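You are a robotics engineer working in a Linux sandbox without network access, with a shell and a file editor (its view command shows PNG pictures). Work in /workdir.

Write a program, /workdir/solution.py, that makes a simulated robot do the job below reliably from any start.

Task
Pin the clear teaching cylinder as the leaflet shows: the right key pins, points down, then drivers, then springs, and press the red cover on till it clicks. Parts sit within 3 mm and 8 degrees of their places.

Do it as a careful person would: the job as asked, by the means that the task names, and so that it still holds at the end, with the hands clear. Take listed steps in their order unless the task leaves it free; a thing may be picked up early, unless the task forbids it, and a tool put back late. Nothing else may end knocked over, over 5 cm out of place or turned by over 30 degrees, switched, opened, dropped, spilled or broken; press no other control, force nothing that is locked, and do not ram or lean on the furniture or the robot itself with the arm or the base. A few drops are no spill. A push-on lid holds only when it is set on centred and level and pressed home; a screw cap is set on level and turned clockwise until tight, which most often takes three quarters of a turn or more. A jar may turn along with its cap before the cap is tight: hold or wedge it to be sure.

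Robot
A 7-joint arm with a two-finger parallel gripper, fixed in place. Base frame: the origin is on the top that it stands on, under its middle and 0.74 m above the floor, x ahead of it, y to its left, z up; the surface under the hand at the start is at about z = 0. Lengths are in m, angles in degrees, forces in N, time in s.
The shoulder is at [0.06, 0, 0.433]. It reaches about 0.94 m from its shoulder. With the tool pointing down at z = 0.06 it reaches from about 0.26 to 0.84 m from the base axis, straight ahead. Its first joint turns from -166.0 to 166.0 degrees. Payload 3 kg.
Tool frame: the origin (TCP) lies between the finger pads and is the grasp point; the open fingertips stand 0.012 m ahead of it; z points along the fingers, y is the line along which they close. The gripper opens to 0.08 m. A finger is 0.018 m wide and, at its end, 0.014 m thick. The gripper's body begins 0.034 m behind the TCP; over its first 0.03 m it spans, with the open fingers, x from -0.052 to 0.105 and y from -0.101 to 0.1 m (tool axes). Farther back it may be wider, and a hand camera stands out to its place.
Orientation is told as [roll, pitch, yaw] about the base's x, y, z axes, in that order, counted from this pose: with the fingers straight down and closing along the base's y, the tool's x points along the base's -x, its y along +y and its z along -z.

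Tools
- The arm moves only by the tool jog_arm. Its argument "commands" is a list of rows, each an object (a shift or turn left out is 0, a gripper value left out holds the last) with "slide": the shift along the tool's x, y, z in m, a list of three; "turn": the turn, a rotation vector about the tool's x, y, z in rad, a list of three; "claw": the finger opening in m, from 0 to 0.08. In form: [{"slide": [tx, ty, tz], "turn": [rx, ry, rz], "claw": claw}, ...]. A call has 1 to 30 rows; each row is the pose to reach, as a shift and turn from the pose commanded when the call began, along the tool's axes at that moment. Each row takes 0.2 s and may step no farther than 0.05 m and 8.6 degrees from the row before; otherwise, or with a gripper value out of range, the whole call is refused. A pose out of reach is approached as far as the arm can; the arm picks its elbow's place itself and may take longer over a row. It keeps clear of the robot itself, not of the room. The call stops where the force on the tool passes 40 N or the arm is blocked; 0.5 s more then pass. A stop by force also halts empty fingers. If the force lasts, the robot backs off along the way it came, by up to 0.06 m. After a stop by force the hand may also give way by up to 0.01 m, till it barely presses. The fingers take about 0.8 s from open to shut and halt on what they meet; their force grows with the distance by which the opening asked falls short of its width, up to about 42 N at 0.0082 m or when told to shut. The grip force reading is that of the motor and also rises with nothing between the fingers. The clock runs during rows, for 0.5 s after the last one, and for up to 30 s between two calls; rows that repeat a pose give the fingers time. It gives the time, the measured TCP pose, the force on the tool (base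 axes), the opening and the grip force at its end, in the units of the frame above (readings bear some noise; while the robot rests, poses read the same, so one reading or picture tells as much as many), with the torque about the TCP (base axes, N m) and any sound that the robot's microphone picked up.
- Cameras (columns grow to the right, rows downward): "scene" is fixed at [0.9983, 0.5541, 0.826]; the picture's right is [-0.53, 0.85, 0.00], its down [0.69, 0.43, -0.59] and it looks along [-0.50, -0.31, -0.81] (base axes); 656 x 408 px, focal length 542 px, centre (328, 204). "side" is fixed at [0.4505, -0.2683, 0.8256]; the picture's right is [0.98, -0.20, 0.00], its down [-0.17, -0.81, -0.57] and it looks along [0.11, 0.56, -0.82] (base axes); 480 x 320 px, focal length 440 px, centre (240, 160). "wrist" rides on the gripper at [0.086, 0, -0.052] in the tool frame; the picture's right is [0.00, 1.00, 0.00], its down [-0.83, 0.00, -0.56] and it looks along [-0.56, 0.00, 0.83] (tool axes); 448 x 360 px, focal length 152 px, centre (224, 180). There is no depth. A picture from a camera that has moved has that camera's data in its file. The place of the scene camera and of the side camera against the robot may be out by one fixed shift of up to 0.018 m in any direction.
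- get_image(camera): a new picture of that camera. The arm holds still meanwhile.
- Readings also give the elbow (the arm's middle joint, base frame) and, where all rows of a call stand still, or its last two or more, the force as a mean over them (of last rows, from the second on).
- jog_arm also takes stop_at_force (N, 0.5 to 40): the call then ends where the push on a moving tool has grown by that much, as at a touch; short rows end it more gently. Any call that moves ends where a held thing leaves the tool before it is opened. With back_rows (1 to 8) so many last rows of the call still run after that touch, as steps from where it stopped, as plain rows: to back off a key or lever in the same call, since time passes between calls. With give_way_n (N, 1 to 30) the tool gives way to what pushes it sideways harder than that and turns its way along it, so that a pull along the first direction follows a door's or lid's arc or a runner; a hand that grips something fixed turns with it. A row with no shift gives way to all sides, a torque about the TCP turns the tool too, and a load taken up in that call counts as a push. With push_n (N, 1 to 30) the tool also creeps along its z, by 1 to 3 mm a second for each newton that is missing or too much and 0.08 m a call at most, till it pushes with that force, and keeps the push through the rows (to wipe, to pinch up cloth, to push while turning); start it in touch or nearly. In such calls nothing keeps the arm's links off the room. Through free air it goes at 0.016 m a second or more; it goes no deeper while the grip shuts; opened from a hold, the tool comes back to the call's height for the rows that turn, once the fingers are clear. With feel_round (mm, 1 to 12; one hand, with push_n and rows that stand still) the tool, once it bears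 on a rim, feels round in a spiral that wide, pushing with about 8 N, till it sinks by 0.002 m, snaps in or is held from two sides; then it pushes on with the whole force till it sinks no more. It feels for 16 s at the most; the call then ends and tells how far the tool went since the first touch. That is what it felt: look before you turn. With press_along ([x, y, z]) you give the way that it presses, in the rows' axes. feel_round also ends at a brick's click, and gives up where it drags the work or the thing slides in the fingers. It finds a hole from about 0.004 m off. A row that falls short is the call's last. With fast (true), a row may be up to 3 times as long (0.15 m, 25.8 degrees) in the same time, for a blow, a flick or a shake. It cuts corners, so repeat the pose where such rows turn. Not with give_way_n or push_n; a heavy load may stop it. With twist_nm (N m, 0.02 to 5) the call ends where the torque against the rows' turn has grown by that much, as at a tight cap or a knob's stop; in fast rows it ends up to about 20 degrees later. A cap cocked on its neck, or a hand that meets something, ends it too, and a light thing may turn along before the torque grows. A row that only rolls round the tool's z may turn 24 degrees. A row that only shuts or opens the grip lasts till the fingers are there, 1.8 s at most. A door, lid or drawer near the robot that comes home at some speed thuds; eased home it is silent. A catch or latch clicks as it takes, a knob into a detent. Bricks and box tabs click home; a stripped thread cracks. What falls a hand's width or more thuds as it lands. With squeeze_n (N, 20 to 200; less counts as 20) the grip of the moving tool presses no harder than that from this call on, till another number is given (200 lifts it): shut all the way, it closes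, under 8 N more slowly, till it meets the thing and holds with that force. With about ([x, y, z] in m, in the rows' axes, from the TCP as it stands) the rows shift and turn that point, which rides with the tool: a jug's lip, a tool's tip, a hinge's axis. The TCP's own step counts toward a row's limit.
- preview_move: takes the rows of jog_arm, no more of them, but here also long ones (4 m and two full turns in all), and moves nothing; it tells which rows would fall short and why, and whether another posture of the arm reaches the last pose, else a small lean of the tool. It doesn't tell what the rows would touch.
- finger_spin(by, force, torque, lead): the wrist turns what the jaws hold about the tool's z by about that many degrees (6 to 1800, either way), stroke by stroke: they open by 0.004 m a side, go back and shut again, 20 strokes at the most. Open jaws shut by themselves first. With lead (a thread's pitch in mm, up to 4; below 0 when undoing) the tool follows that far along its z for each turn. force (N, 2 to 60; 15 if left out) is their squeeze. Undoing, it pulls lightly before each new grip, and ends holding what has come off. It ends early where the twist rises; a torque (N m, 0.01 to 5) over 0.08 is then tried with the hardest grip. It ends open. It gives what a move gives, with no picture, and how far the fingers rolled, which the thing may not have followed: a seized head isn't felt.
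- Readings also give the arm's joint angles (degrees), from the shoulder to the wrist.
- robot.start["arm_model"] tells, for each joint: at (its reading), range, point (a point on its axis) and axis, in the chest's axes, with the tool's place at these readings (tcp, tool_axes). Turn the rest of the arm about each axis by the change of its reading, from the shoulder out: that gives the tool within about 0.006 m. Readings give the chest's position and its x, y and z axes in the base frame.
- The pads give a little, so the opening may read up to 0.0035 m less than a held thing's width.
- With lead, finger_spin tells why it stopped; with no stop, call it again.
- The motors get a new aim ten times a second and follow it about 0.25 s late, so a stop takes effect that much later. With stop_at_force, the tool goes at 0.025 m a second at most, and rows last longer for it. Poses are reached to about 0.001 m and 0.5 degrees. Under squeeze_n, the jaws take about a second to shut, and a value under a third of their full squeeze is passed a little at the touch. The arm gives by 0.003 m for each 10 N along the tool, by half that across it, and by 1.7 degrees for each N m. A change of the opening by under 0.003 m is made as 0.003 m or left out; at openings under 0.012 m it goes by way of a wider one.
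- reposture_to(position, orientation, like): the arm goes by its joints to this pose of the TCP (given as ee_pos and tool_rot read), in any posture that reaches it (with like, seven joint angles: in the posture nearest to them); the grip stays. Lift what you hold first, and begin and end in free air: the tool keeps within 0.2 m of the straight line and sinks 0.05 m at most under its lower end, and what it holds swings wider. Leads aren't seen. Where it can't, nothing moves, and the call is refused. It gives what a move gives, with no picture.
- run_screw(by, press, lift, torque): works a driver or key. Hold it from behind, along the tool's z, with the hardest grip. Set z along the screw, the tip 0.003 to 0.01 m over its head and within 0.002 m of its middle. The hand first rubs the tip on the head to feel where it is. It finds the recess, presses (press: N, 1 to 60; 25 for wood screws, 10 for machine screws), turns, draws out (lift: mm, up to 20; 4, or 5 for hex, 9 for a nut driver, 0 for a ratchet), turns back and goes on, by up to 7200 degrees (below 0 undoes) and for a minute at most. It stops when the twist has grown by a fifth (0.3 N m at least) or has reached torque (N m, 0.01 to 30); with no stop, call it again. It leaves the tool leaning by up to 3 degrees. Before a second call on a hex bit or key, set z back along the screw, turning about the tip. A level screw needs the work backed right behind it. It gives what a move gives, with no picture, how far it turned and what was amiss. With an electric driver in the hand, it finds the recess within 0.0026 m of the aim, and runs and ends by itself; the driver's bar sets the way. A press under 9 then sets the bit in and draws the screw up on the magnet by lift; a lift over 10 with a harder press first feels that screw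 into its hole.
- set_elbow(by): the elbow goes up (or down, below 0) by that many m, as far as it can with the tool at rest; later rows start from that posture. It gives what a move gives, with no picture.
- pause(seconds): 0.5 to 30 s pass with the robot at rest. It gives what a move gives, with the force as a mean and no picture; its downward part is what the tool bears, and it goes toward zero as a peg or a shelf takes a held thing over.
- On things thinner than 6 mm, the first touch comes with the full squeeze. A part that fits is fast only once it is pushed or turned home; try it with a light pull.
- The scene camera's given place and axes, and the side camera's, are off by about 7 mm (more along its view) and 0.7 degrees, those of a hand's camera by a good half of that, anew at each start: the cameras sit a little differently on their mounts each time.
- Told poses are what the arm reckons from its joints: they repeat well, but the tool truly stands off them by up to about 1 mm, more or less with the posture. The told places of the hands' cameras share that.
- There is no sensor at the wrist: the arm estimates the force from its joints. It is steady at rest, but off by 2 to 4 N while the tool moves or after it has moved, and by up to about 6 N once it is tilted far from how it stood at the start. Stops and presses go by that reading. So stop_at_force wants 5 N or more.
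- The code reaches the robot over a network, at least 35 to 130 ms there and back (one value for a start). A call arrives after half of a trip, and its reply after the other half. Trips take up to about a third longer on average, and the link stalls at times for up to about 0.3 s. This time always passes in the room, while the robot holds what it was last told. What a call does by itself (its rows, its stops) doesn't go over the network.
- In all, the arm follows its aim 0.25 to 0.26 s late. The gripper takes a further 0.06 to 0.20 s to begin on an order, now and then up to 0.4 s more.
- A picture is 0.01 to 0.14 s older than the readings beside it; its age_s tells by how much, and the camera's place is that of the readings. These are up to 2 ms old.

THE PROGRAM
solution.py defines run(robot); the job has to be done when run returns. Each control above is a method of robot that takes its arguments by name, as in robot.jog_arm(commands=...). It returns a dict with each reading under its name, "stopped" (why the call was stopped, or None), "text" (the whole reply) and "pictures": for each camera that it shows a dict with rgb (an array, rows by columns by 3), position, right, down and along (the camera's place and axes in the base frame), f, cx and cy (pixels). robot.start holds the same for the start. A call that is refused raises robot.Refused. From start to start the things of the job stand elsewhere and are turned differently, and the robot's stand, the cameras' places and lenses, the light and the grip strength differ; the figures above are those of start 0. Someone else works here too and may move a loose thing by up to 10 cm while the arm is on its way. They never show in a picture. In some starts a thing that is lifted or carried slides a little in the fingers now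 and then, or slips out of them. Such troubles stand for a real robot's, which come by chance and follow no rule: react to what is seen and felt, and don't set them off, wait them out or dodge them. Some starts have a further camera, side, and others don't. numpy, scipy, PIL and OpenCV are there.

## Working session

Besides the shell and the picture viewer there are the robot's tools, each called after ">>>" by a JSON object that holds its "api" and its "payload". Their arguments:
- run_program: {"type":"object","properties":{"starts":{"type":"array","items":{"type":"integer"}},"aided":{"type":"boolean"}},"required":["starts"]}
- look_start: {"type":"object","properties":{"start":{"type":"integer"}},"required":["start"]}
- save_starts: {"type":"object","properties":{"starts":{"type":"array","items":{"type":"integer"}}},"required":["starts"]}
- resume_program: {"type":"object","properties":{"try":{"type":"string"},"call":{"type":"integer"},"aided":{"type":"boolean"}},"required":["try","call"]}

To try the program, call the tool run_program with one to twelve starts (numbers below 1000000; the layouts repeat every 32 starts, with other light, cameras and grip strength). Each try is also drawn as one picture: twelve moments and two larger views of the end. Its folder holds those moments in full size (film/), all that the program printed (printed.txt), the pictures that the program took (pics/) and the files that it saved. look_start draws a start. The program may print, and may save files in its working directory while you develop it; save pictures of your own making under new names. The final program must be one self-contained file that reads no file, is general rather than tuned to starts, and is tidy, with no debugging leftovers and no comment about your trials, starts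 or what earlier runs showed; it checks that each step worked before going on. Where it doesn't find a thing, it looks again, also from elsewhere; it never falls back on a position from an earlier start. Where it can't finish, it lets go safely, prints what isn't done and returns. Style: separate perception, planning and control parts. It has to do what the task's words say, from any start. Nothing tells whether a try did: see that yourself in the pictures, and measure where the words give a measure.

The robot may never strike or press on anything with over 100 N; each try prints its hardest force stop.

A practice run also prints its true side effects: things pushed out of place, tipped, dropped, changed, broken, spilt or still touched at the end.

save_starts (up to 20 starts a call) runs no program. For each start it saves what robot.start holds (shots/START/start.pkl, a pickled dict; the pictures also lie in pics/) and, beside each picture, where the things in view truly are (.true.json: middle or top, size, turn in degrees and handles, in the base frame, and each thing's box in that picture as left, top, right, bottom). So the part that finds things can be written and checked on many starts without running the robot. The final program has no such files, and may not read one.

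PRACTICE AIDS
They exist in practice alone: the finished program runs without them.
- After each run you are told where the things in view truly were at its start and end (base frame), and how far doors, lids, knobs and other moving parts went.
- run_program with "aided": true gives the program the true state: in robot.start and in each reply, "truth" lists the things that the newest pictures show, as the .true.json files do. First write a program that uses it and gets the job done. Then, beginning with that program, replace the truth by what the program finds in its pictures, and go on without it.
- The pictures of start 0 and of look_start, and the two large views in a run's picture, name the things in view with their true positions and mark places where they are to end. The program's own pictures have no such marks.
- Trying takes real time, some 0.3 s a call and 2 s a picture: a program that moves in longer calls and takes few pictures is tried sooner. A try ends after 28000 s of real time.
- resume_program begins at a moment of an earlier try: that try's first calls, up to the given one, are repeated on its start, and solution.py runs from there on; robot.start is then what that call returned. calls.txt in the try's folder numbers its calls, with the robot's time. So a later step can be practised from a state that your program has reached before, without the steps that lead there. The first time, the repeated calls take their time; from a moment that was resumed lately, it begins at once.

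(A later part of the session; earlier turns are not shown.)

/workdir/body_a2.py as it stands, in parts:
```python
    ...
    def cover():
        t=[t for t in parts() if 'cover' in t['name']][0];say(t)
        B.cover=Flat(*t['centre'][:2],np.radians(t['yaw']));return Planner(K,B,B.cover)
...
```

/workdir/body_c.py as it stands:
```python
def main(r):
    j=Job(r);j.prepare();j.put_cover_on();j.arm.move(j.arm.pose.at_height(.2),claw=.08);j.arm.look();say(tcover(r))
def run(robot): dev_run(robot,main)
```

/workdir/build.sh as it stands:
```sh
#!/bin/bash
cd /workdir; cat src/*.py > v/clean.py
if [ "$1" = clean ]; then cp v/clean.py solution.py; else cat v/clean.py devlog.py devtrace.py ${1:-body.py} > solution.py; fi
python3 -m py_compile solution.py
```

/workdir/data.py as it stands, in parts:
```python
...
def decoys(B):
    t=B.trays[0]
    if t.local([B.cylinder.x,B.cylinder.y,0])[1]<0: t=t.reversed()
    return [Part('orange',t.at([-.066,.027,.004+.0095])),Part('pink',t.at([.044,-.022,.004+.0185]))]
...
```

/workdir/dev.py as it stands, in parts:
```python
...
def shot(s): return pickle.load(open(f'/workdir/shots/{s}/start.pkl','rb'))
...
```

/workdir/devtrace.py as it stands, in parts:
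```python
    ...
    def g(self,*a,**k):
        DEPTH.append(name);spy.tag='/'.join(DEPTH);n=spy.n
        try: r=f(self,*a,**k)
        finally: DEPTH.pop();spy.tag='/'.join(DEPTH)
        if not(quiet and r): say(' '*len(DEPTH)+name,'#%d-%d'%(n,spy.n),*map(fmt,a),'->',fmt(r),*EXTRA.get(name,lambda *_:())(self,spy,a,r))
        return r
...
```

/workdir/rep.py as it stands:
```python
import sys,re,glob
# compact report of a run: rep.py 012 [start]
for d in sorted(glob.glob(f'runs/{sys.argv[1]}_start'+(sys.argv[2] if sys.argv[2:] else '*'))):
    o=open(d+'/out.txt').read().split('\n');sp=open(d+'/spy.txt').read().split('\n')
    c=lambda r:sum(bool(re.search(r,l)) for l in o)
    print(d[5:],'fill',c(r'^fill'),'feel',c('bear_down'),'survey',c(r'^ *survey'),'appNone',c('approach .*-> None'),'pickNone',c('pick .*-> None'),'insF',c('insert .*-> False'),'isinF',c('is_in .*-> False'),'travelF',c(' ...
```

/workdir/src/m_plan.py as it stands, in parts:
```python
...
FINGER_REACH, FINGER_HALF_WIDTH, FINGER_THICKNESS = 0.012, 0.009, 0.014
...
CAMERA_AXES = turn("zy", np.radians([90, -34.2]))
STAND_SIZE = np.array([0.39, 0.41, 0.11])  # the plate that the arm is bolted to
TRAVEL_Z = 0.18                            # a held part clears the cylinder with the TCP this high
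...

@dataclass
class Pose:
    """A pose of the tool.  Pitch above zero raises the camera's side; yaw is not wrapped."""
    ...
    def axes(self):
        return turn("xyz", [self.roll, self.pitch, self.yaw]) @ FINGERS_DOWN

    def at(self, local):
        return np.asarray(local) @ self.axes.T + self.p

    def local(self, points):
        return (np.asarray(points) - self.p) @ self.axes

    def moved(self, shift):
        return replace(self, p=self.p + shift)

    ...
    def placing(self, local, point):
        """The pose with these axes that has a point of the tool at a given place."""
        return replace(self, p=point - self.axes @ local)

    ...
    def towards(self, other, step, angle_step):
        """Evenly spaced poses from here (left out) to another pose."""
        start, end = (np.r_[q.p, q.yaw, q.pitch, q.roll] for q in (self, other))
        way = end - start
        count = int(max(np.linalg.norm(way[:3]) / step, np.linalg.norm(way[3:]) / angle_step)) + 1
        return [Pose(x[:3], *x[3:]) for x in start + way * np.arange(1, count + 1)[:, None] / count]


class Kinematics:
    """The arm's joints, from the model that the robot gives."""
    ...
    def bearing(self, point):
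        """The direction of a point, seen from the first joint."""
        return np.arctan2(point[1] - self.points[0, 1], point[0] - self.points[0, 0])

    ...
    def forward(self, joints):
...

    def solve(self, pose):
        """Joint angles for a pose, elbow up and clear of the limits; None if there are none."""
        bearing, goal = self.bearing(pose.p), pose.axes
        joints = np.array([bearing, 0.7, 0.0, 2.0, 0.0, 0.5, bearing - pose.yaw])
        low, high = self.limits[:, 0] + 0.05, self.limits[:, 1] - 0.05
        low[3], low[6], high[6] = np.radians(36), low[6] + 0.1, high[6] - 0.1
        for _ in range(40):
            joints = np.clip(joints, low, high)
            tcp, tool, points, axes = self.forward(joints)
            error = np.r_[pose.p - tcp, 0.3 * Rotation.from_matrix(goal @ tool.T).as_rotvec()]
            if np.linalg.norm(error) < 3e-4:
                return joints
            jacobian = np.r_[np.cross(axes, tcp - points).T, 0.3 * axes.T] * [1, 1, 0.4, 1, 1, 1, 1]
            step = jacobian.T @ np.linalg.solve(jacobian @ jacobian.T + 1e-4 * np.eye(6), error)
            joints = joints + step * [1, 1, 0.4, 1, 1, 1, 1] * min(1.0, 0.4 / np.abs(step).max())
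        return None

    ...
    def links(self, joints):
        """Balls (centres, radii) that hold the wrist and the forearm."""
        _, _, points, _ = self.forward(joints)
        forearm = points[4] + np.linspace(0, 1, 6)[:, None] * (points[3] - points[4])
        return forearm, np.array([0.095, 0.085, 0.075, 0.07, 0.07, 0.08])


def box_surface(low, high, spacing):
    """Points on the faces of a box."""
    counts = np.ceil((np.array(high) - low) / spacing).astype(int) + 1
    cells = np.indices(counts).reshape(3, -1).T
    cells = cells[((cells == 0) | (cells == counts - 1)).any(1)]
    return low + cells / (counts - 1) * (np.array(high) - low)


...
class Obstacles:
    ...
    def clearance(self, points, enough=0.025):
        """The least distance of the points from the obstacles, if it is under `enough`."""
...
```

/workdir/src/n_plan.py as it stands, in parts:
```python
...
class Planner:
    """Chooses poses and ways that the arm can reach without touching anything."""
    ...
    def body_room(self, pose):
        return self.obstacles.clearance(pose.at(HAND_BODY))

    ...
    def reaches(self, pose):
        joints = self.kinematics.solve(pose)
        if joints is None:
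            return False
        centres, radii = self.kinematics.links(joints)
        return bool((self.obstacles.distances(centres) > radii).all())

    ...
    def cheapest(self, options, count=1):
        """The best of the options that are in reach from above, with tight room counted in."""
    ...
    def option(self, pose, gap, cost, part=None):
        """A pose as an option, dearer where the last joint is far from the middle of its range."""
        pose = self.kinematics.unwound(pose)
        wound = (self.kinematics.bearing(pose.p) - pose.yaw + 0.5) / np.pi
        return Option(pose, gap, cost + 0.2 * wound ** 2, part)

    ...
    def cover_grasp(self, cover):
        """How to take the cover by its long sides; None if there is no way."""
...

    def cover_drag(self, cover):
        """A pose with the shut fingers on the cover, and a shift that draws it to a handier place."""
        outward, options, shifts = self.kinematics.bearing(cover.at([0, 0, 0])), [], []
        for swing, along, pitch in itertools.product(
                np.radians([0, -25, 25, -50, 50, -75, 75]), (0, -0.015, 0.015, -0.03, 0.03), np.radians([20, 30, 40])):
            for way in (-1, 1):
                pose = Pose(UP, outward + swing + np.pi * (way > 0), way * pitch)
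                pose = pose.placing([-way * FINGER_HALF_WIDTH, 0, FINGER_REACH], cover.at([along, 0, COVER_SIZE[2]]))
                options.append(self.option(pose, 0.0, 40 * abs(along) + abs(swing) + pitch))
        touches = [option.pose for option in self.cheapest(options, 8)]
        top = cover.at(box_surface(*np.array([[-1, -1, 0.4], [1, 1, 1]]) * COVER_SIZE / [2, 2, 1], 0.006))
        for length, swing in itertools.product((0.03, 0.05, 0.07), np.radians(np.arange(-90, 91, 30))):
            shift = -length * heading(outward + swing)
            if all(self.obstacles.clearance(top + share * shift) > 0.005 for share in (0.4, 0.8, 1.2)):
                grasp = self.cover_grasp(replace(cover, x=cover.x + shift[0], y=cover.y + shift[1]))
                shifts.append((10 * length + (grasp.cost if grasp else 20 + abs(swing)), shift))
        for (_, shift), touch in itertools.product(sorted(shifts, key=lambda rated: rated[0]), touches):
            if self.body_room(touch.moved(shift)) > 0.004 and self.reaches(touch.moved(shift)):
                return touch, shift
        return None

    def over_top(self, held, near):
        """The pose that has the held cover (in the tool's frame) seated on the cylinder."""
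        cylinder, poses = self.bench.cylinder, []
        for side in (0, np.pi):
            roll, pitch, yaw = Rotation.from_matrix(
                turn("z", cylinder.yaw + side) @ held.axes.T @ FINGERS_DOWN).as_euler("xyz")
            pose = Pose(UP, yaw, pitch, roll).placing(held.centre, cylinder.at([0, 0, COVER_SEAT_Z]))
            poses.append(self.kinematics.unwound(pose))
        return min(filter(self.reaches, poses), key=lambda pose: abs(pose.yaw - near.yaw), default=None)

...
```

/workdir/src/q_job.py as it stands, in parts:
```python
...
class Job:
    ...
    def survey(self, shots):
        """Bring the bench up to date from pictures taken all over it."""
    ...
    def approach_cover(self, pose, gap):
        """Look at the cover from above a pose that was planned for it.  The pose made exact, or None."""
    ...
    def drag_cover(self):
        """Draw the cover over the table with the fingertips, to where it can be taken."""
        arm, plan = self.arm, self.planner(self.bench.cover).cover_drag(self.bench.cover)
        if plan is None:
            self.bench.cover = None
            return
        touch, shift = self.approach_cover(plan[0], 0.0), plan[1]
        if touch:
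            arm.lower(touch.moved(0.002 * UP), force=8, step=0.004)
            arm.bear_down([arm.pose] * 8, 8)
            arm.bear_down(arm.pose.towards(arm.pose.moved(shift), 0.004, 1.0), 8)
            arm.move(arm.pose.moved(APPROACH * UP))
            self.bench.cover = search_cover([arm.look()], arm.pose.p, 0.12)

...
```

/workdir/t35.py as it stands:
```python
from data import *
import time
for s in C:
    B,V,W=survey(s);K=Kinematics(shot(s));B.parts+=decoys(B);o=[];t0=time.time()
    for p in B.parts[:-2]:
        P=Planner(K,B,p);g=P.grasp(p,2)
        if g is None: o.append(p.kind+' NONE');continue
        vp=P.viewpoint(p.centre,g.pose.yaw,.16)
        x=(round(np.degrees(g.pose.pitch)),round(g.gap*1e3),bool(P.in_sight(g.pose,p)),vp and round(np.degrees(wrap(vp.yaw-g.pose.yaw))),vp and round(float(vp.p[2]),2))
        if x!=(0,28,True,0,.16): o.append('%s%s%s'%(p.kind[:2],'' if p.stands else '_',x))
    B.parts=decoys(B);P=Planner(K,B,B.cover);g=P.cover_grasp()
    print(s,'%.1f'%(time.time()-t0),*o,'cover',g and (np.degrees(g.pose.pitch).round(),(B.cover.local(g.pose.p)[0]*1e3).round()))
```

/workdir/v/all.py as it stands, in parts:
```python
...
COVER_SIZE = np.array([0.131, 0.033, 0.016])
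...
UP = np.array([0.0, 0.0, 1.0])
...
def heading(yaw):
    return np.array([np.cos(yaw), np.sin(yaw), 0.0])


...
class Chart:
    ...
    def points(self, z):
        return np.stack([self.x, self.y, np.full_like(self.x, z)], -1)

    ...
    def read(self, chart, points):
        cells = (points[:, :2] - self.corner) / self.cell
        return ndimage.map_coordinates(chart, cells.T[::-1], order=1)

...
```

View /workdir/v/a.png

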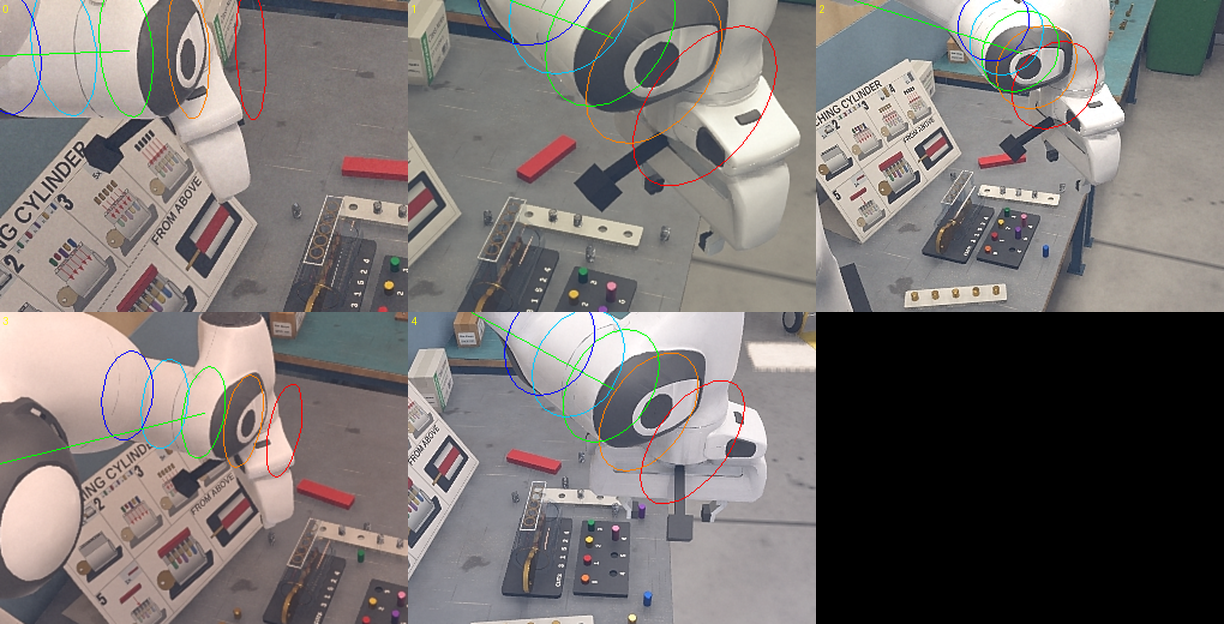

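```bash
cd /workdir && python3 - <<'E'
def sub(f,a,b,n=1):
    s=open(f).read();assert s.count(a)>=1,(f,a);open(f,'w').write(s.replace(a,b,n))
sub('src/m_plan.py','''        _, _, points, _ = self.forward(joints)
        forearm = points[4] + np.linspace(0, 1, 6)[:, None] * (points[3] - points[4])
        return forearm, np.array([0.095, 0.085, 0.075, 0.07, 0.07, 0.08])
''','''        _, _, points, axes = self.forward(joints)
        return points[4] + FOREARM[:, :2] @ [-axes[4], axes[5]], FOREARM[:, 2]
''')
sub('src/m_plan.py','''STAND_SIZE =''','''FOREARM = np.array([(0, -0.02, 0.064), (0, 0.03, 0.064), (0, 0.08, 0.064),  # balls: back from the wrist, aside, radius
                    (0.07, 0.08, 0.06), (0.14, 0.06, 0.06), (0.21, 0.02, 0.07), (0.28, 0, 0.07), (0.36, 0, 0.11)])
STAND_SIZE =''')
s=open('src/n_plan.py').read()
i=s.index('    def cover_drag');j=s.index('    def over_top')
s=s[:i]+'''    def cover_touches(self, cover):
        """Poses with a corner of the shut fingers on the cover's top, each with that corner."""
        outward, options = self.kinematics.bearing(cover.at([0, 0, 0])), []
        middle = cover.at([0, 0, COVER_SIZE[2]]) - 0.008 * heading(outward)
        for swing, along, lean, way in itertools.product(
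                np.radians([0, -25, 25, -50, 50]), (0, -0.02, 0.02), np.radians([10, 16, 20, 24, 28, 35]), (-1, 1)):
            pose = Pose(UP, outward + swing + np.pi * (way > 0), way * lean)
            options.append(self.option(pose.placing(lowest_corner(pose), middle + along * cover.axes[:, 0]),
                                       0.0, 30 * abs(along) + abs(swing) + lean))
        return [option.pose for option in self.cheapest(options, 6)]

    def cover_drag(self, cover):
        """The first and the last pose of a stroke that draws the cover to a handier place; or None."""
        outward, touches = self.kinematics.bearing(cover.at([0, 0, 0])), self.cover_touches(cover)
        top = cover.at(box_surface(*np.array([[-1, -1, 0.4], [1, 1, 1]]) * COVER_SIZE / [2, 2, 1], 0.006))
        strokes = []
        for length, swing in itertools.product((0.045, 0.07, 0.025), np.radians([0, -30, 30, -60, 60, -90, 90])):
            shift = -length * heading(outward + swing)
            if any(self.obstacles.clearance(top + share * shift) < 0.005 for share in (0.4, 0.8, 1.2)):
                continue
            for touch, share in itertools.product(touches, (1.0, 0.5, 0.1)):
                corner = lowest_corner(touch)
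                end = replace(touch, pitch=share * touch.pitch).placing(corner, touch.at(corner) + shift)
                if all(self.body_room(pose) > 0.004 and self.reaches(pose) for pose in touch.towards(end, 0.025, 1.0)):
                    grasp = self.cover_grasp(replace(cover, x=cover.x + shift[0], y=cover.y + shift[1]))
                    strokes.append((grasp.cost if grasp else 20.0, touch, end))
                    break
            if strokes and strokes[-1][0] < 0.8:
                break
        return min(strokes, key=lambda stroke: stroke[0])[1:] if strokes else None

'''+s[j:]
s=s.replace('''@dataclass
class Option''','''def lowest_corner(pose):
    return np.array([-np.sign(pose.pitch) * FINGER_HALF_WIDTH, 0.0, FINGER_REACH])


@dataclass
class Option''').replace("Poses with a corner of the shut fingers on the cover's top, each with that corner.","Poses with a corner of the shut fingers on the cover's top.")
open('src/n_plan.py','w').write(s)
sub('src/q_job.py','''        touch, shift = self.approach_cover(plan[0], 0.0), plan[1]
        if touch:''','''        start, end = plan
        touch = self.approach_cover(start, 0.0)
        if touch:''')
sub('src/q_job.py','arm.pose.towards(arm.pose.moved(shift), 0.004, 1.0)','arm.pose.towards(end.moved(arm.pose.p - start.p), 0.004, np.radians(2))')
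E
cat > t39.py <<'E'
from data import *
import time
for s in C:
    B,V,W=survey(s);K=Kinematics(shot(s));B.parts=decoys(B);P=Planner(K,B,B.cover);t0=time.time();g=P.cover_grasp(B.cover);d=P.cover_drag(B.cover)
    print(s,'%.1f'%(time.time()-t0),g and (np.degrees(g.pose.pitch).round(),(B.cover.local(g.pose.p)[0]*1e3).round(),round(g.cost,1)),d and (np.degrees([d[0].pitch,d[1].pitch,d[0].yaw-K.bearing(d[0].p)]).round(),B.cover.local(d[0].at(lowest_corner(d[0]))).round(3),(d[1].p-d[0].p).round(3)))
E
python3 t39.py | sed 's/np.float64//g;s/array//g'; python3 t35.py 2>&1 | cut -c1-200 | tail -3;./build.sh body_c.py
```

```text
1 0.3 ((-20.0), (3.0), (0.7)) (([-20., -20.,   0.]), ([0.008, 0.   , 0.016]), ([-0.03 ,  0.034,  0.   ]))
10 0.1 ((0.0), (0.0), (0.0)) (([-10., -10.,   0.]), ([0.004, 0.007, 0.016]), ([-0.039,  0.023,  0.   ]))
13 0.1 ((-20.0), (-3.0), (0.7)) (([-16., -16.,   0.]), ([-0.007,  0.003,  0.016]), ([-0.005, -0.045,  0.   ]))
14 0.0 ((0.0), (0.0), (0.0)) (([-10., -10.,  -0.]), ([0.   , 0.008, 0.016]), ([-0.039,  0.023,  0.   ]))
15 0.0 ((0.0), (0.0), (0.0)) (([-10., -10.,   0.]), ([-0.005,  0.006,  0.016]), ([-0.011,  0.044,  0.   ]))
16 0.1 ((10.0), (1.0), (0.4)) (([-10., -10.,   0.]), ([0.004, 0.007, 0.016]), ([-0.045, -0.003,  0.   ]))
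17 0.1 ((0.0), (0.0), (0.0)) (([-10.,  -5.,  -0.]), ([-0.008, -0.002,  0.016]), ([ 0.002, -0.044, -0.001]))
20 0.2 ((0.0), (0.0), (0.0)) (([ 10.,   5., 180.]), ([-0.008,  0.001,  0.016]), ([-0.022, -0.038, -0.001]))
21 19.6 None (([-20., -10.,  -0.]), ([-0.002,  0.008,  0.016]), ([-0.041, -0.011, -0.001]))
38 0.0 ((0.0), (0.0), (0.0)) (([-10., -10.,   0.]), ([-0.002,  0.008,  0.016]), ([-0.037,  0.025,  0.   ]))
4 1.7 None (([-20., -20.,  25.]), ([-0.008, -0.002,  0.016]), ([ 0.007, -0.044,  0.   ]))
8 0.1 ((-10.0), (-1.0), (0.4)) (([-10., -10.,   0.]), ([-0.005, -0.006,  0.016]), ([-0.034, -0.03 ,  0.   ]))
    B.parts=decoys(B);P=Planner(K,B,B.cover);g=P.cover_grasp()
                                               ~~~~~~~~~~~~~^^
TypeError: Planner.cover_grasp() missing 1 required positional argument: 'cover'
```

```bash
cd /workdir && python3 - <<'E'
def sub(f,a,b,n=1):
    s=open(f).read();assert s.count(a)>=1,(f,a);open(f,'w').write(s.replace(a,b,n))
sub('src/m_plan.py','''    def solve(self, pose):
        """Joint angles for a pose, elbow up and clear of the limits; None if there are none."""
''','''    def too_far(self, pose):
        """Whether the wrist can't get to a pose even with the arm stretched."""
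        shoulder, elbow, wrist = self.points[[1, 3, 5]]
        near, far = (wrist - self.tcp) @ self.tool, pose.local(shoulder)
        needed = np.hypot(np.hypot(*far[:2]) - np.hypot(*near[:2]), far[2] - near[2])
        return needed > np.linalg.norm(elbow - shoulder) + np.linalg.norm(wrist - elbow)

    def solve(self, pose):
        """Joint angles for a pose, elbow up and clear of the limits; None if there are none."""
        if self.too_far(pose):
            return None
''')
E
sed -i 's/P.cover_grasp()/P.cover_grasp(B.cover)/' t35.py; python3 t39.py | sed 's/np.float64//g;s/array//g' | grep -E '^(21|4) '; python3 t35.py 2>&1 | cut -c1-200 |grep -c NONE;./build.sh body_c.py
```

```text
21 5.3 None (([-20., -10.,  -0.]), ([-0.002,  0.008,  0.016]), ([-0.041, -0.011, -0.001]))
4 0.8 None (([-20., -20.,  25.]), ([-0.008, -0.002,  0.016]), ([ 0.007, -0.044,  0.   ]))
0
```

>>> {"api": "run_program", "payload": {"starts": [21,4,1,10], "aided": true}}

```text
start 21: the program ran to its end; ended at 171 s after 91 calls; force stops 0; side effects: none; picture: runs/014_start21/film.png
truly, at the start (base frame, m): green key pin middle [0.605, 0.399, 0.014], turned 7.0 degrees; brass driver pin middle [0.459, 0.132, 0.015], turned 39.0 degrees; pin spring middle [0.692, 0.39, 0.016], turned 45.0 degrees; red key pin middle [0.534, 0.248, 0.015], turned 45.0 degrees; brass driver pin middle [0.432, 0.164, 0.015], turned 39.0 degrees; pin spring middle [0.663, 0.419, 0.016], turned 45.0 degrees; purple key pin middle [0.585, 0.228, 0.021], turned 45.0 degrees; brass driver pin middle [0.405, 0.196, 0.015], turned 39.0 degrees; pin spring middle [0.657, 0.466, 0.012], turned -29.0 degrees; yellow key pin middle [0.565, 0.279, 0.017], turned 45.0 degrees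; brass driver pin middle [0.329, 0.382, 0.011], turned 125.0 degrees; pin spring middle [0.603, 0.479, 0.016], turned 45.0 degrees; blue key pin middle [0.554, 0.197, 0.02], turned 45.0 degrees; brass driver pin middle [0.292, 0.364, 0.011], turned -29.0 degrees; pin spring middle [0.466, 0.534, 0.012], turned -39.0 degrees; red spring cover middle [0.628, 0.605, 0.008], turned 126.0 degrees
truly, at the end (base frame, m): green key pin middle [0.605, 0.399, 0.014], turned 7.0 degrees; brass driver pin middle [0.459, 0.132, 0.015], turned 39.0 degrees; pin spring middle [0.692, 0.39, 0.016], turned 45.0 degrees; red key pin middle [0.534, 0.248, 0.015], turned 45.0 degrees; brass driver pin middle [0.432, 0.164, 0.015], turned 39.0 degrees; pin spring middle [0.663, 0.419, 0.016], turned 45.0 degrees; purple key pin middle [0.585, 0.228, 0.021], turned 45.0 degrees; brass driver pin middle [0.405, 0.196, 0.015], turned 39.0 degrees; pin spring middle [0.657, 0.466, 0.012], turned -29.0 degrees; yellow key pin middle [0.565, 0.279, 0.017], turned 45.0 degrees; brass driver pin middle [0.329, 0.382, 0.011], turned 125.0 degrees; pin spring middle [0.603, 0.479, 0.016], turned 45.0 degrees; blue key pin middle [0.554, 0.197, 0.02], turned 45.0 degrees; brass driver pin middle [0.292, 0.364, 0.011], turned -29.0 degrees; pin spring middle [0.466, 0.534, 0.012], turned -39.0 degrees; red spring cover middle [0.481, 0.389, 0.128], turned 45.0 degrees

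start 4: the program ran to its end; ended at 115 s after 65 calls; force stops 0; side effects: none; picture: runs/014_start4/film.png
truly, at the start (base frame, m): green key pin middle [0.668, 0.274, 0.014], turned -55.0 degrees; brass driver pin middle [0.457, 0.086, 0.015], turned 48.0 degrees; pin spring middle [0.779, 0.258, 0.012], turned 74.0 degrees; red key pin middle [0.566, 0.18, 0.015], turned 45.0 degrees; brass driver pin middle [0.426, 0.114, 0.015], turned 48.0 degrees; pin spring middle [0.698, 0.313, 0.016], turned 45.0 degrees; purple key pin middle [0.58, 0.041, 0.017], turned 79.0 degrees; brass driver pin middle [0.394, 0.142, 0.015], turned 48.0 degrees; pin spring middle [0.668, 0.343, 0.016], turned 45.0 degrees; yellow key pin middle [0.598, 0.211, 0.017], turned 45.0 degrees; brass driver pin middle [0.363, 0.17, 0.015], turned 48.0 degrees; pin spring middle [0.639, 0.373, 0.016], turned 45.0 degrees; blue key pin middle [0.621, 0.075, 0.016], turned -12.0 degrees; brass driver pin middle [0.332, 0.198, 0.015], turned 48.0 degrees; pin spring middle [0.561, 0.438, 0.012], turned -91.0 degrees; red spring cover middle [0.685, 0.513, 0.008], turned -153.0 degrees
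truly, at the end (base frame, m): green key pin middle [0.668, 0.274, 0.014], turned -55.0 degrees; brass driver pin middle [0.457, 0.086, 0.015], turned 48.0 degrees; pin spring middle [0.779, 0.258, 0.012], turned 74.0 degrees; red key pin middle [0.566, 0.18, 0.015], turned 45.0 degrees; brass driver pin middle [0.426, 0.114, 0.015], turned 48.0 degrees; pin spring middle [0.698, 0.313, 0.016], turned 45.0 degrees; purple key pin middle [0.58, 0.041, 0.017], turned 79.0 degrees; brass driver pin middle [0.394, 0.142, 0.015], turned 48.0 degrees; pin spring middle [0.668, 0.343, 0.016], turned 45.0 degrees; yellow key pin middle [0.598, 0.211, 0.017], turned 45.0 degrees; brass driver pin middle [0.363, 0.17, 0.015], turned 48.0 degrees; pin spring middle [0.639, 0.373, 0.016], turned 45.0 degrees; blue key pin middle [0.621, 0.075, 0.016], turned -12.0 degrees; brass driver pin middle [0.332, 0.198, 0.015], turned 48.0 degrees; pin spring middle [0.561, 0.438, 0.012], turned -91.0 degrees; red spring cover middle [0.516, 0.283, 0.128], turned -135.0 degrees

start 1: the program ran to its end; ended at 276 s after 190 calls; force stops 0; side effects: none; picture: runs/014_start1/film.png
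truly, at the start (base frame, m): green key pin middle [0.616, -0.323, 0.018], turned 0.0 degrees; brass driver pin middle [0.338, -0.368, 0.015], turned -16.0 degrees; pin spring middle [0.613, -0.441, 0.012], turned 24.0 degrees; red key pin middle [0.528, -0.323, 0.015], turned 0.0 degrees; brass driver pin middle [0.349, -0.327, 0.015], turned -16.0 degrees; pin spring middle [0.723, -0.386, 0.016], turned 1.0 degrees; purple key pin middle [0.567, -0.438, 0.017], turned -107.0 degrees; brass driver pin middle [0.361, -0.287, 0.015], turned -16.0 degrees; pin spring middle [0.722, -0.344, 0.016], turned 1.0 degrees; yellow key pin middle [0.572, -0.323, 0.017], turned 0.0 degrees; brass driver pin middle [0.372, -0.246, 0.015], turned -16.0 degrees; pin spring middle [0.721, -0.302, 0.016], turned 1.0 degrees; blue key pin middle [0.454, -0.414, 0.016], turned 135.0 degrees; brass driver pin middle [0.383, -0.206, 0.015], turned -16.0 degrees; pin spring middle [0.734, -0.161, 0.012], turned -85.0 degrees; red spring cover middle [0.847, -0.27, 0.008], turned 158.0 degrees
truly, at the end (base frame, m): green key pin middle [0.616, -0.323, 0.018], turned 0.0 degrees; brass driver pin middle [0.338, -0.368, 0.015], turned -16.0 degrees; pin spring middle [0.613, -0.441, 0.012], turned 24.0 degrees; red key pin middle [0.528, -0.323, 0.015], turned 0.0 degrees; brass driver pin middle [0.349, -0.327, 0.015], turned -16.0 degrees; pin spring middle [0.723, -0.386, 0.016], turned 1.0 degrees; purple key pin middle [0.567, -0.438, 0.017], turned -107.0 degrees; brass driver pin middle [0.361, -0.287, 0.015], turned -16.0 degrees; pin spring middle [0.722, -0.344, 0.016], turned 1.0 degrees; yellow key pin middle [0.572, -0.323, 0.017], turned 0.0 degrees; brass driver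 pin middle [0.372, -0.246, 0.015], turned -16.0 degrees; pin spring middle [0.721, -0.302, 0.016], turned 1.0 degrees; blue key pin middle [0.454, -0.414, 0.016], turned 135.0 degrees; pin spring middle [0.734, -0.161, 0.012], turned -85.0 degrees; red spring cover middle [0.564, -0.215, 0.129], turned 180.0 degrees; spring rack middle [0.722, -0.344, 0.006], turned 1.0 degrees
Traceback (most recent call last):
  File "solution.py", line 1824, in dev_run
    try: main(spy)
         ~~~~^^^^^
  File "solution.py", line 1828, in main
    j=Job(r);j.prepare();j.put_cover_on();j.arm.move(j.arm.pose.at_height(.2),claw=.08);j.arm.look();say(tcover(r))
                         ~~~~~~~~~~~~~~^^
  File "solution.py", line 1788, in g
    try: r=f(self,*a,**k)
           ~^^^^^^^^^^^^^
  File "solution.py", line 1728, in put_cover_on
    raise GaveUp("the cover could not be put on")
<run_path>.GaveUp: the cover could not be put on

start 10: the program ran to its end; ended at 95 s after 60 calls; force stops 0; side effects: none; picture: runs/014_start10/film.png
truly, at the start (base frame, m): green key pin middle [0.572, 0.249, 0.018], turned 41.0 degrees; brass driver pin middle [0.369, 0.057, 0.015], turned 48.0 degrees; pin spring middle [0.765, 0.284, 0.012], turned 122.0 degrees; red key pin middle [0.505, 0.192, 0.015], turned 41.0 degrees; brass driver pin middle [0.338, 0.085, 0.015], turned 48.0 degrees; pin spring middle [0.577, 0.345, 0.016], turned 46.0 degrees; purple key pin middle [0.629, 0.156, 0.017], turned 178.0 degrees; brass driver pin middle [0.307, 0.113, 0.015], turned 48.0 degrees; pin spring middle [0.547, 0.375, 0.016], turned 46.0 degrees; yellow key pin middle [0.539, 0.221, 0.017], turned 41.0 degrees; brass driver pin middle [0.276, 0.141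, 0.015], turned 48.0 degrees; pin spring middle [0.517, 0.404, 0.016], turned 46.0 degrees; blue key pin middle [0.538, 0.055, 0.016], turned 83.0 degrees; brass driver pin middle [0.375, 0.139, 0.011], turned 96.0 degrees; pin spring middle [0.48, 0.487, 0.007], turned -167.0 degrees; red spring cover middle [0.694, 0.354, 0.008], turned 151.0 degrees
truly, at the end (base frame, m): green key pin middle [0.572, 0.249, 0.018], turned 41.0 degrees; brass driver pin middle [0.369, 0.057, 0.015], turned 48.0 degrees; pin spring middle [0.765, 0.284, 0.012], turned 122.0 degrees; red key pin middle [0.505, 0.192, 0.015], turned 41.0 degrees; brass driver pin middle [0.338, 0.085, 0.015], turned 48.0 degrees; pin spring middle [0.577, 0.345, 0.016], turned 46.0 degrees; purple key pin middle [0.629, 0.156, 0.017], turned 178.0 degrees; brass driver pin middle [0.307, 0.113, 0.015], turned 48.0 degrees; pin spring middle [0.547, 0.375, 0.016], turned 46.0 degrees; yellow key pin middle [0.539, 0.221, 0.017], turned 41.0 degrees; brass driver pin middle [0.276, 0.141, 0.015], turned 48.0 degrees; pin spring middle [0.517, 0.404, 0.016], turned 46.0 degrees; blue key pin middle [0.538, 0.055, 0.016], turned 83.0 degrees; brass driver pin middle [0.375, 0.139, 0.011], turned 96.0 degrees; pin spring middle [0.48, 0.487, 0.007], turned -167.0 degrees; red spring cover middle [0.446, 0.283, 0.129], turned -135.0 degrees
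```

```bash
cd /workdir && for s in 21 4 10 1; do echo == $s; sed -n '/^prepare/,$p' runs/014_start$s/out.txt | sed 's/stopped in row/stop/;s/the force on the tool changed.*/force/' | cut -c1-230 | head -38; done; python3 rep.py 014
```

```text
== 21
prepare #0-32 -> None
   approach_cover #32-35 P(624.5 601.3 30.4|47 -20 0) 0.0000 -> P(626.1 603.2 30.4|45 -20 0) F(628.6 605.8 126.0) true [0.628, 0.605, 0.008] yaw 126.0 tilt 0 z [0.0, 0.016]
   bear_down #36-37 [8] 8 -> True P(626.6 604.7 30.2|45 -20 0) [0.2, 0.1, 7.5] None
   bear_down #37-38 [11] 8 -> True P(586.4 593.7 29.2|47 -10 0) [3.6, 2.0, 6.4] None
  drag_cover #32-40 -> None F(586.2 592.4 127.1) true [0.586, 0.592, 0.008] yaw 127.0 tilt 0 z [0.0, 0.016]
 take_cover #32-40 -> None
 let_go #40-41 -> None
   approach_cover #41-44 P(587.1 589.2 29.4|23 -10 0) 0.0000 -> P(587.5 589.2 29.4|24 -10 0) F(586.5 592.5 127.3) true [0.586, 0.592, 0.008] yaw 127.0 tilt 0 z [0.0, 0.016]
   bear_down #45-46 [8] 8 -> True P(588.2 591.0 29.4|24 -10 0) [2.2, 1.3, 7.7] None
   bear_down #46-47 [12] 8 -> True P(556.0 621.0 29.3|24 -10 0) [2.7, -0.2, 8.4] None
   move #47-48 P(556.0 621.0 64.3|24 -10 0) -> False P(554.3 619.2 58.1|23 -10 0) [2.8, -0.3, -0.3] None
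  drag_cover #41-49 -> None F(553.6 622.1 127.0) true [0.554, 0.622, 0.008] yaw 127.0 tilt 0 z [0.0, 0.016]
 take_cover #41-49 -> None
 let_go #49-50 -> None
   approach_cover #50-53 P(554.7 618.9 29.4|27 -10 0) 0.0000 -> P(555.1 619.0 29.4|27 -10 0) F(554.0 622.2 127.2) true [0.554, 0.622, 0.008] yaw 127.0 tilt 0 z [0.0, 0.016]
   bear_down #54-55 [8] 8 -> True P(555.9 621.1 29.3|27 -10 -0) [0.0, -2.4, 8.6] None
   bear_down #55-56 [6] 8 -> True P(542.3 603.5 28.1|26 -1 0) [3.3, 1.9, 5.5] None
   move #56-57 P(542.3 603.5 63.1|26 -1 0) -> False P(541.5 600.7 56.6|26 -1 -0) [1.9, -0.1, -0.5] None
  drag_cover #50-58 -> None F(536.3 602.8 131.4) true [0.536, 0.603, 0.008] yaw 132.0 tilt 0 z [0.0, 0.016]
 take_cover #50-58 -> None
 let_go #58-59 -> None
  approach_cover #59-63 P(537.2 601.8 17.4|131 -10 0) 0.0480 -> P(536.9 602.5 17.4|132 -10 0) F(536.0 603.5 131.9) true [0.536, 0.603, 0.008] yaw 132.0 tilt 0 z [0.0, 0.016]
 take_cover #59-66 -> S(0.0 0.1 9.9|179.9 -10.3 180.0)
  see_held_cover #68-68 S(0.0 0.1 9.9|179.9 -10.3 180.0)  -> S(0.1 -0.1 10.0|179.9 -10.1 180.0)  on cyl S(-0.8 -39.9 169.9|-0.3 -0.3 -0.2) S(508.4 360.1 169.9|-0.3 -0.3 44.8) true [0.508, 0.36, 0.17] yaw 45.0 tilt 0 z [0.162, 0.17
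  check_cylinder #68-68  -> None F(480.8 387.2 44.9)
  centre_on #69-74 P(479.5 386.1 148.9|45 -10 0) -> None P(480.2 385.7 148.9|45 -10 -0) [1.6, -0.1, -0.8] None
  see_held_cover #76-76 S(0.1 -0.1 10.0|179.9 -10.1 180.0)  -> S(0.0 -0.2 9.8|179.9 -6.9 179.9)  on cyl S(0.4 0.3 132.2|0.3 -3.6 0.1) S(480.8 387.8 132.2|0.3 -3.6 45.0) true [0.481, 0.388, 0.132] yaw 45.0 tilt 3 z [0.12, 0.144]
  bear_down #76-77 [P(479.5 386.6 141.8|45 -10 0) P(479.5 386.6 141.8|45 -10 0) P(479.5 386.6 141.8|45 -10 0)] 8 -> False P(480.2 388.3 138.7|44 -9 0) [1.1, 0.9, -0.1] stop 3: it sank and bears again, or is held from t
  see_held_cover #78-78 S(0.0 -0.2 9.8|179.9 -6.9 179.9)  -> S(0.1 -0.2 9.7|179.9 -8.8 179.8)  on cyl S(1.7 1.0 129.1|-0.2 -0.2 -0.3) S(481.3 389.1 129.1|-0.2 -0.2 44.6) true [0.481, 0.389, 0.129] yaw 45.0 tilt 0 z [0.121, 0.137]
 seat_cover #66-80 S(0.0 0.1 9.9|179.9 -10.3 180.0) -> True
   move #82-83 P(480.8 387.2 156.2|45 0 0) P(480.8 387.2 133.0|45 0 0) -> False P(481.0 387.3 149.4|45 0 -0) [0.6, 0.0, -0.2] stop 17: force
  lower #82-83 P(480.8 387.2 133.0|45 0 0) -> False P(481.0 387.3 149.4|45 0 -0) [0.6, 0.0, -0.2] stop 17: force
   move #84-85 P(480.8 387.2 151.2|45 0 0) P(480.8 387.2 133.0|45 0 0) -> False P(481.1 388.0 149.5|45 -0 0) [1.0, -0.4, -1.0] stop 16: force
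  lower #84-85 P(480.8 387.2 133.0|45 0 0) -> False P(481.1 388.0 149.5|45 -0 0) [1.0, -0.4, -1.0] stop 16: force
   move #86-87 P(480.8 387.2 151.0|45 0 0) P(480.8 387.2 133.0|45 0 0) -> False P(481.3 388.5 148.2|45 0 -0) [2.2, -0.5, 0.5] stop 21: force
  lower #86-87 P(480.8 387.2 133.0|45 0 0) -> False P(481.3 388.5 148.2|45 0 -0) [2.2, -0.5, 0.5] stop 21: force
 press_cover #80-89 -> True
put_cover_on #32-89 -> None
== 4
prepare #0-29 -> None
   approach_cover #29-32 P(681.2 510.6 30.6|64 -24 0) 0.0000 -> P(681.0 511.4 30.6|64 -24 0) F(685.7 513.5 26.8) true [0.685, 0.513, 0.008] yaw -153.0 tilt 0 z [0.0, 0.016]
   bear_down #33-34 [8] 8 -> True P(681.7 512.3 31.0|65 -24 0) [-0.9, 1.1, 5.8] None
   bear_down #34-35 [11] 8 -> True P(690.8 471.2 29.9|64 -12 -0) [0.9, 2.4, 7.1] None
  drag_cover #29-37 -> None F(692.3 468.7 25.1) true [0.692, 0.469, 0.008] yaw -155.0 tilt 0 z [0.0, 0.016]
 take_cover #29-37 -> None
 let_go #37-38 -> None
  approach_cover #38-41 P(691.0 468.1 17.4|25 -10 0) 0.0480 -> P(690.9 468.4 17.4|25 -10 0) F(692.1 469.0 25.3) true [0.692, 0.469, 0.008] yaw -155.0 tilt 0 z [0.0, 0.016]
 take_cover #38-44 -> S(0.5 -0.3 9.6|179.9 -10.1 -180.0)
  see_held_cover #46-46 S(0.5 -0.3 9.6|179.9 -10.1 -180.0)  -> S(0.2 -0.2 9.8|179.9 -10.0 -179.9)  on cyl S(0.4 -40.6 170.7|0.2 0.1 -0.1) S(545.4 254.6 170.7|0.2 0.1 44.9) true [0.545, 0.254, 0.171] yaw -135.0 tilt 0 z [0.162, 0.1
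  check_cylinder #46-46  -> None F(516.3 282.3 45.0)
  centre_on #47-52 P(515.2 281.4 148.6|45 -10 0) -> None P(515.9 281.2 149.1|45 -10 -0) [-0.1, -0.2, 0.0] None
  see_held_cover #54-54 S(0.2 -0.2 9.8|179.9 -10.0 -179.9)  -> S(0.3 -0.1 9.7|179.9 -10.0 -180.0)  on cyl S(0.3 0.3 129.5|0.2 0.0 0.2) S(516.3 282.7 129.5|0.2 0.0 45.2) true [0.516, 0.282, 0.129] yaw -135.0 tilt 0 z [0.121, 0.138]
 seat_cover #44-56 S(0.5 -0.3 9.6|179.9 -10.1 -180.0) -> True
   move #58-59 P(516.3 282.3 157.1|45 0 0) P(516.3 282.3 133.0|45 0 0) -> False P(516.8 282.4 149.6|45 0 0) [-0.4, -0.2, 2.1] stop 17: force
  lower #58-59 P(516.3 282.3 133.0|45 0 0) -> False P(516.8 282.4 149.6|45 0 0) [-0.4, -0.2, 2.1] stop 17: force
   move #60-61 P(516.3 282.3 151.2|45 0 0) P(516.3 282.3 133.0|45 0 0) -> False P(516.6 283.0 148.9|45 0 -0) [-0.1, -0.2, 1.1] stop 15: force
  lower #60-61 P(516.3 282.3 133.0|45 0 0) -> False P(516.6 283.0 148.9|45 0 -0) [-0.1, -0.2, 1.1] stop 15: force
 press_cover #56-63 -> True
put_cover_on #29-63 -> None
['true [0.516, 0.283, 0.128] yaw -135.0 tilt 0 z [0.12, 0.136]']
== 10
prepare #0-28 -> None
  approach_cover #28-32 P(690.6 352.4 16.0|-29 0 0) 0.0480 -> None F(697.4 353.1 151.3) true [0.694, 0.354, 0.008] yaw 151.0 tilt 0 z [0.0, 0.016]
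 take_cover #28-32 -> None
 let_go #32-33 -> None
  approach_cover #33-36 P(697.4 353.1 16.0|-29 0 0) 0.0480 -> P(696.6 353.5 16.0|-29 0 0) F(696.6 353.5 151.3) true [0.694, 0.354, 0.008] yaw 151.0 tilt 0 z [0.0, 0.016]
 take_cover #33-39 -> S(-0.3 0.6 8.0|180.0 0.0 0.0)
  see_held_cover #41-41 S(-0.3 0.6 8.0|180.0 0.0 0.0)  -> S(2.8 -0.2 8.0|180.0 -0.1 -0.1)  on cyl S(-2.8 -40.2 172.9|-0.4 0.1 -180.0) S(471.7 253.0 172.9|-0.4 0.1 -134.8) true [0.472, 0.253, 0.173] yaw -135.0 tilt 0 z [0.165, 0.18
  check_cylinder #41-41  -> None F(445.3 282.7 45.1)
  centre_on #42-47 P(447.2 284.8 146.9|45 0 -0) -> None P(446.4 285.3 146.7|45 0 0) [-0.4, -1.6, -3.5] None
   move #47-48 P(447.2 284.8 146.2|45 0 -0) P(447.2 284.8 136.9|45 0 -0) -> False P(448.1 284.6 143.8|45 0 0) [-0.2, -1.2, -2.9] stop 9: force
  lower #47-48 P(447.2 284.8 136.9|45 0 -0) -> False P(448.1 284.6 143.8|45 0 0) [-0.2, -1.2, -2.9] stop 9: force
  see_held_cover #49-49 S(2.8 -0.2 8.0|180.0 -0.1 -0.1)  -> S(2.8 -0.3 8.0|180.0 -0.2 -0.0)  on cyl S(0.5 -0.9 135.8|-0.0 0.1 179.9) S(446.3 282.4 135.8|-0.0 0.1 -135.1) true [0.446, 0.282, 0.136] yaw -135.0 tilt 0 z [0.128, 0.144
  bear_down #49-50 [P(448.1 284.6 143.8|45 0 0) P(448.1 284.6 143.8|45 0 0) P(448.1 284.6 143.8|45 0 0)] 8 -> False P(447.7 285.6 136.9|45 0 -0) [0.4, -1.4, -1.5] stop 3: it sank and bears again, or is held from t
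  see_held_cover #51-51 S(2.8 -0.3 8.0|180.0 -0.2 -0.0)  -> S(2.8 -0.3 8.0|180.0 -0.2 -0.0)  on cyl S(0.9 0.1 128.9|0.2 0.0 180.0) S(445.9 283.4 128.9|0.2 0.0 -135.0) true [0.446, 0.283, 0.129] yaw -135.0 tilt 0 z [0.121, 0.137]
 seat_cover #39-53 S(-0.3 0.6 8.0|180.0 0.0 0.0) -> True
   move #55-56 P(445.3 282.7 156.7|45 0 0) P(445.3 282.7 133.0|45 0 0) -> False P(445.5 282.9 149.7|45 0 0) [-0.9, -0.4, 0.7] stop 15: force
  lower #55-56 P(445.3 282.7 133.0|45 0 0) -> False P(445.5 282.9 149.7|45 0 0) [-0.9, -0.4, 0.7] stop 15: force
 press_cover #53-58 -> True
put_cover_on #28-58 -> None
['true [0.446, 0.283, 0.129] yaw -135.0 tilt 0 z [0.121, 0.137]']
== 1
prepare #0-30 -> None
  approach_cover #30-33 P(814.1 -256.8 17.4|-22 -10 0) 0.0480 -> None None true [0.835, -0.35, 0.008] yaw 165.0 tilt 0 z [0.0, 0.016]
 take_cover #30-33 -> None
 let_go #33-34 -> None
 tour #34-51 -> [8]
 survey #51-51 [8] -> None F(565.2 -214.7 0.0) F(834.2 -350.2 165.0) 1 2 blue(454.4 -413.5 15.5 0.63) orange(485.4 -322.1 13.5 0.52) red(529.8 -322.4 15.0 0.46) green(615.4 -322.2 18.0 0.44) yellow(572.2 -322.3 16.5 0.40) purple(5
  approach_cover #51-55 P(797.7 -340.4 18.4|165 20 0) 0.0480 -> P(798.1 -340.8 18.4|165 20 0) F(834.7 -350.4 165.3) true [0.835, -0.35, 0.008] yaw 165.0 tilt 0 z [0.0, 0.016]
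 take_cover #51-58 -> S(31.2 0.4 22.8|179.8 20.0 179.7)
  see_held_cover #60-60 S(31.2 0.4 22.8|179.8 20.0 179.7)  -> S(31.4 0.0 22.2|179.9 20.4 179.9)  on cyl S(0.1 -39.8 168.9|0.3 -0.0 179.8) S(565.2 -254.6 168.9|0.3 -0.0 179.9) true [0.565, -0.254, 0.168] yaw 180.0 tilt 0 z [0.16, 0
  check_cylinder #60-60  -> None F(565.3 -215.2 0.1)
  centre_on #61-66 P(528.2 -215.1 148.8|180 20 0) -> None P(528.5 -214.5 148.6|180 20 -0) [-0.1, -0.1, -2.6] None
   move #66-67 P(528.2 -215.1 148.1|180 20 0) P(528.2 -215.1 138.8|180 20 0) -> False P(528.0 -215.0 145.2|180 21 0) [-0.7, -0.2, -0.2] stop 8: force
  lower #66-67 P(528.2 -215.1 138.8|180 20 0) -> False P(528.0 -215.0 145.2|180 21 0) [-0.7, -0.2, -0.2] stop 8: force
  see_held_cover #68-68 S(31.4 0.0 22.2|179.9 20.4 179.9)  -> S(31.4 -0.0 22.0|179.9 20.4 179.9)  on cyl S(-0.2 -0.0 135.6|0.1 0.2 179.7) S(565.1 -215.2 135.6|0.1 0.2 179.8) true [0.566, -0.215, 0.135] yaw 180.0 tilt 1 z [0.126, 0
  bear_down #68-69 [P(528.0 -215.0 145.2|180 21 0) P(528.0 -215.0 145.2|180 21 0) P(528.0 -215.0 145.2|180 21 0)] 8 -> False P(527.0 -214.9 140.0|180 21 0) [-0.3, -0.6, 3.6] stop 3: it sank and bears again, or is held from t
  see_held_cover #70-70 S(31.4 -0.0 22.0|179.9 20.4 179.9)  -> S(31.4 -0.1 22.1|179.9 20.5 179.9)  on cyl S(-1.1 0.0 130.7|0.2 0.6 179.6) S(564.3 -215.1 130.7|0.2 0.6 179.7) true [0.564, -0.215, 0.13] yaw 180.0 tilt 1 z [0.121, 0.
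 seat_cover #58-72 S(31.2 0.4 22.8|179.8 20.0 179.7) -> True
  travel #72-72 P(565.3 -215.2 180.0|180 0 0) -> False
 press_cover #72-72 -> False
 let_go #72-73 -> None
 tour #73-92 -> [8]
 survey #92-92 [8] -> None F(565.3 -215.2 0.1) None 1 2 red(529.3 -323.5 15.0 0.46) green(616.6 -323.1 18.0 0.48) blue(454.4 -413.9 15.5 0.65) orange(483.4 -323.5 13.5 0.51) yellow(571.0 -323.6 16.5 0.40) purple(567.2 -438.1 17.0 
 tour #92-108 -> [8]
 survey #108-108 [8] -> None F(565.3 -215.2 0.1) None 1 2 red(530.6 -322.5 15.0 0.45) green(616.7 -322.5 18.0 0.45) blue(454.6 -413.8 15.5 0.65) orange(485.8 -322.8 13.5 0.50) yellow(575.2 -322.3 16.5 0.39) purple(567.2 -437.8 17.
 tour #108-124 -> [8]
 survey #124-124 [8] -> None F(565.3 -215.2 0.1) None 1 2 red(528.7 -322.5 15.0 0.48) blue(454.2 -413.9 15.5 0.64) green(616.0 -323.1 18.0 0.44) orange(485.6 -323.8 13.5 0.50) yellow(573.2 -322.3 16.5 0.44) purple(567.0 -437.7 17.
 tour #124-140 -> [8]
 survey #140-140 [8] -> None F(565.3 -215.2 0.1) None 1 2 blue(454.5 -413.5 15.5 0.63) orange(485.3 -322.2 13.5 0.54) red(529.7 -322.7 15.0 0.46) green(615.0 -322.2 18.0 0.43) yellow(571.6 -321.9 16.5 0.39) purple(567.3 -437.7 17.
 tour #140-157 -> [8]
 survey #157-157 [8] -> None F(565.3 -215.2 0.1) None 1 2 red(530.0 -323.9 15.0 0.47) green(616.6 -322.9 18.0 0.47) blue(454.4 -414.1 15.5 0.65) orange(484.0 -323.8 13.5 0.50) yellow(571.1 -323.5 16.5 0.42) purple(567.3 -437.9 17.
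 tour #157-174 -> [8]
 survey #174-174 [8] -> None F(565.3 -215.2 0.1) None 1 2 red(530.1 -322.8 15.0 0.45) green(616.6 -322.7 18.0 0.46) blue(454.4 -414.1 15.5 0.65) orange(485.4 -323.1 13.5 0.51) yellow(575.0 -322.9 16.5 0.39) purple(567.2 -437.9 17.
 tour #174-190 -> [8]
 survey #190-190 [8] -> None F(565.3 -215.2 0.1) None 1 2 red(528.8 -322.2 15.0 0.50) blue(454.3 -413.8 15.5 0.64) green(616.0 -323.1 18.0 0.45) orange(485.4 -323.8 13.5 0.51) yellow(573.4 -322.1 16.5 0.43) purple(567.3 -437.8 17.
Traceback (most recent call last):
  File "solution.py", line 1824, in dev_run
    try: main(spy)
         ~~~~^^^^^
014_start1 fill 0 feel 1 survey 9 appNone 0 pickNone 0 insF 0 isinF 0 travelF 1 moveF 1 elbow 4 heard [] hard [] left [] ['<run_path>.GaveUp: the cover could not be put on']
014_start10 fill 0 feel 1 survey 1 appNone 0 pickNone 0 insF 0 isinF 0 travelF 0 moveF 2 elbow 1 heard [('56', 'snap')] hard [] left [] []
014_start21 fill 0 feel 7 survey 1 appNone 0 pickNone 0 insF 0 isinF 0 travelF 0 moveF 5 elbow 3 heard [('87', 'snap')] hard [] left [] []
014_start4 fill 0 feel 2 survey 1 appNone 0 pickNone 0 insF 0 isinF 0 travelF 0 moveF 2 elbow 0 heard [('61', 'snap')] hard [] left [] []/workdir/rep.py:6: SyntaxWarning: invalid escape sequence '\w'
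  print(d[5:],'fill',c(r'^fill'),'feel',c('bear_down'),'survey',c(r'^ *survey'),'appNone',c('approach .*-> None'),'pickNone',c('pick .*-> None'),'insF',c('insert .*-> False'),'isinF',c('is_in .*-> False'),'travelF',c('travel .*-> False'),'moveF',c(' move .*-> False'),'elbow',sum(' set ' in l[:9] for l in sp),'heard',[(l.split()[0],re.findall('heard: (\w+)',l)[0]) for l in sp if 'heard' in l],'hard',re.findall(r'(\d+), the hardest at (\d+)',''.join(sp))[-1:],'left',[l.split()[0] for l in sp if re.search('slid|slip|left the|leaves',l)],[l for l in o if 'Error' in l or 'GaveUp:' in l])
```

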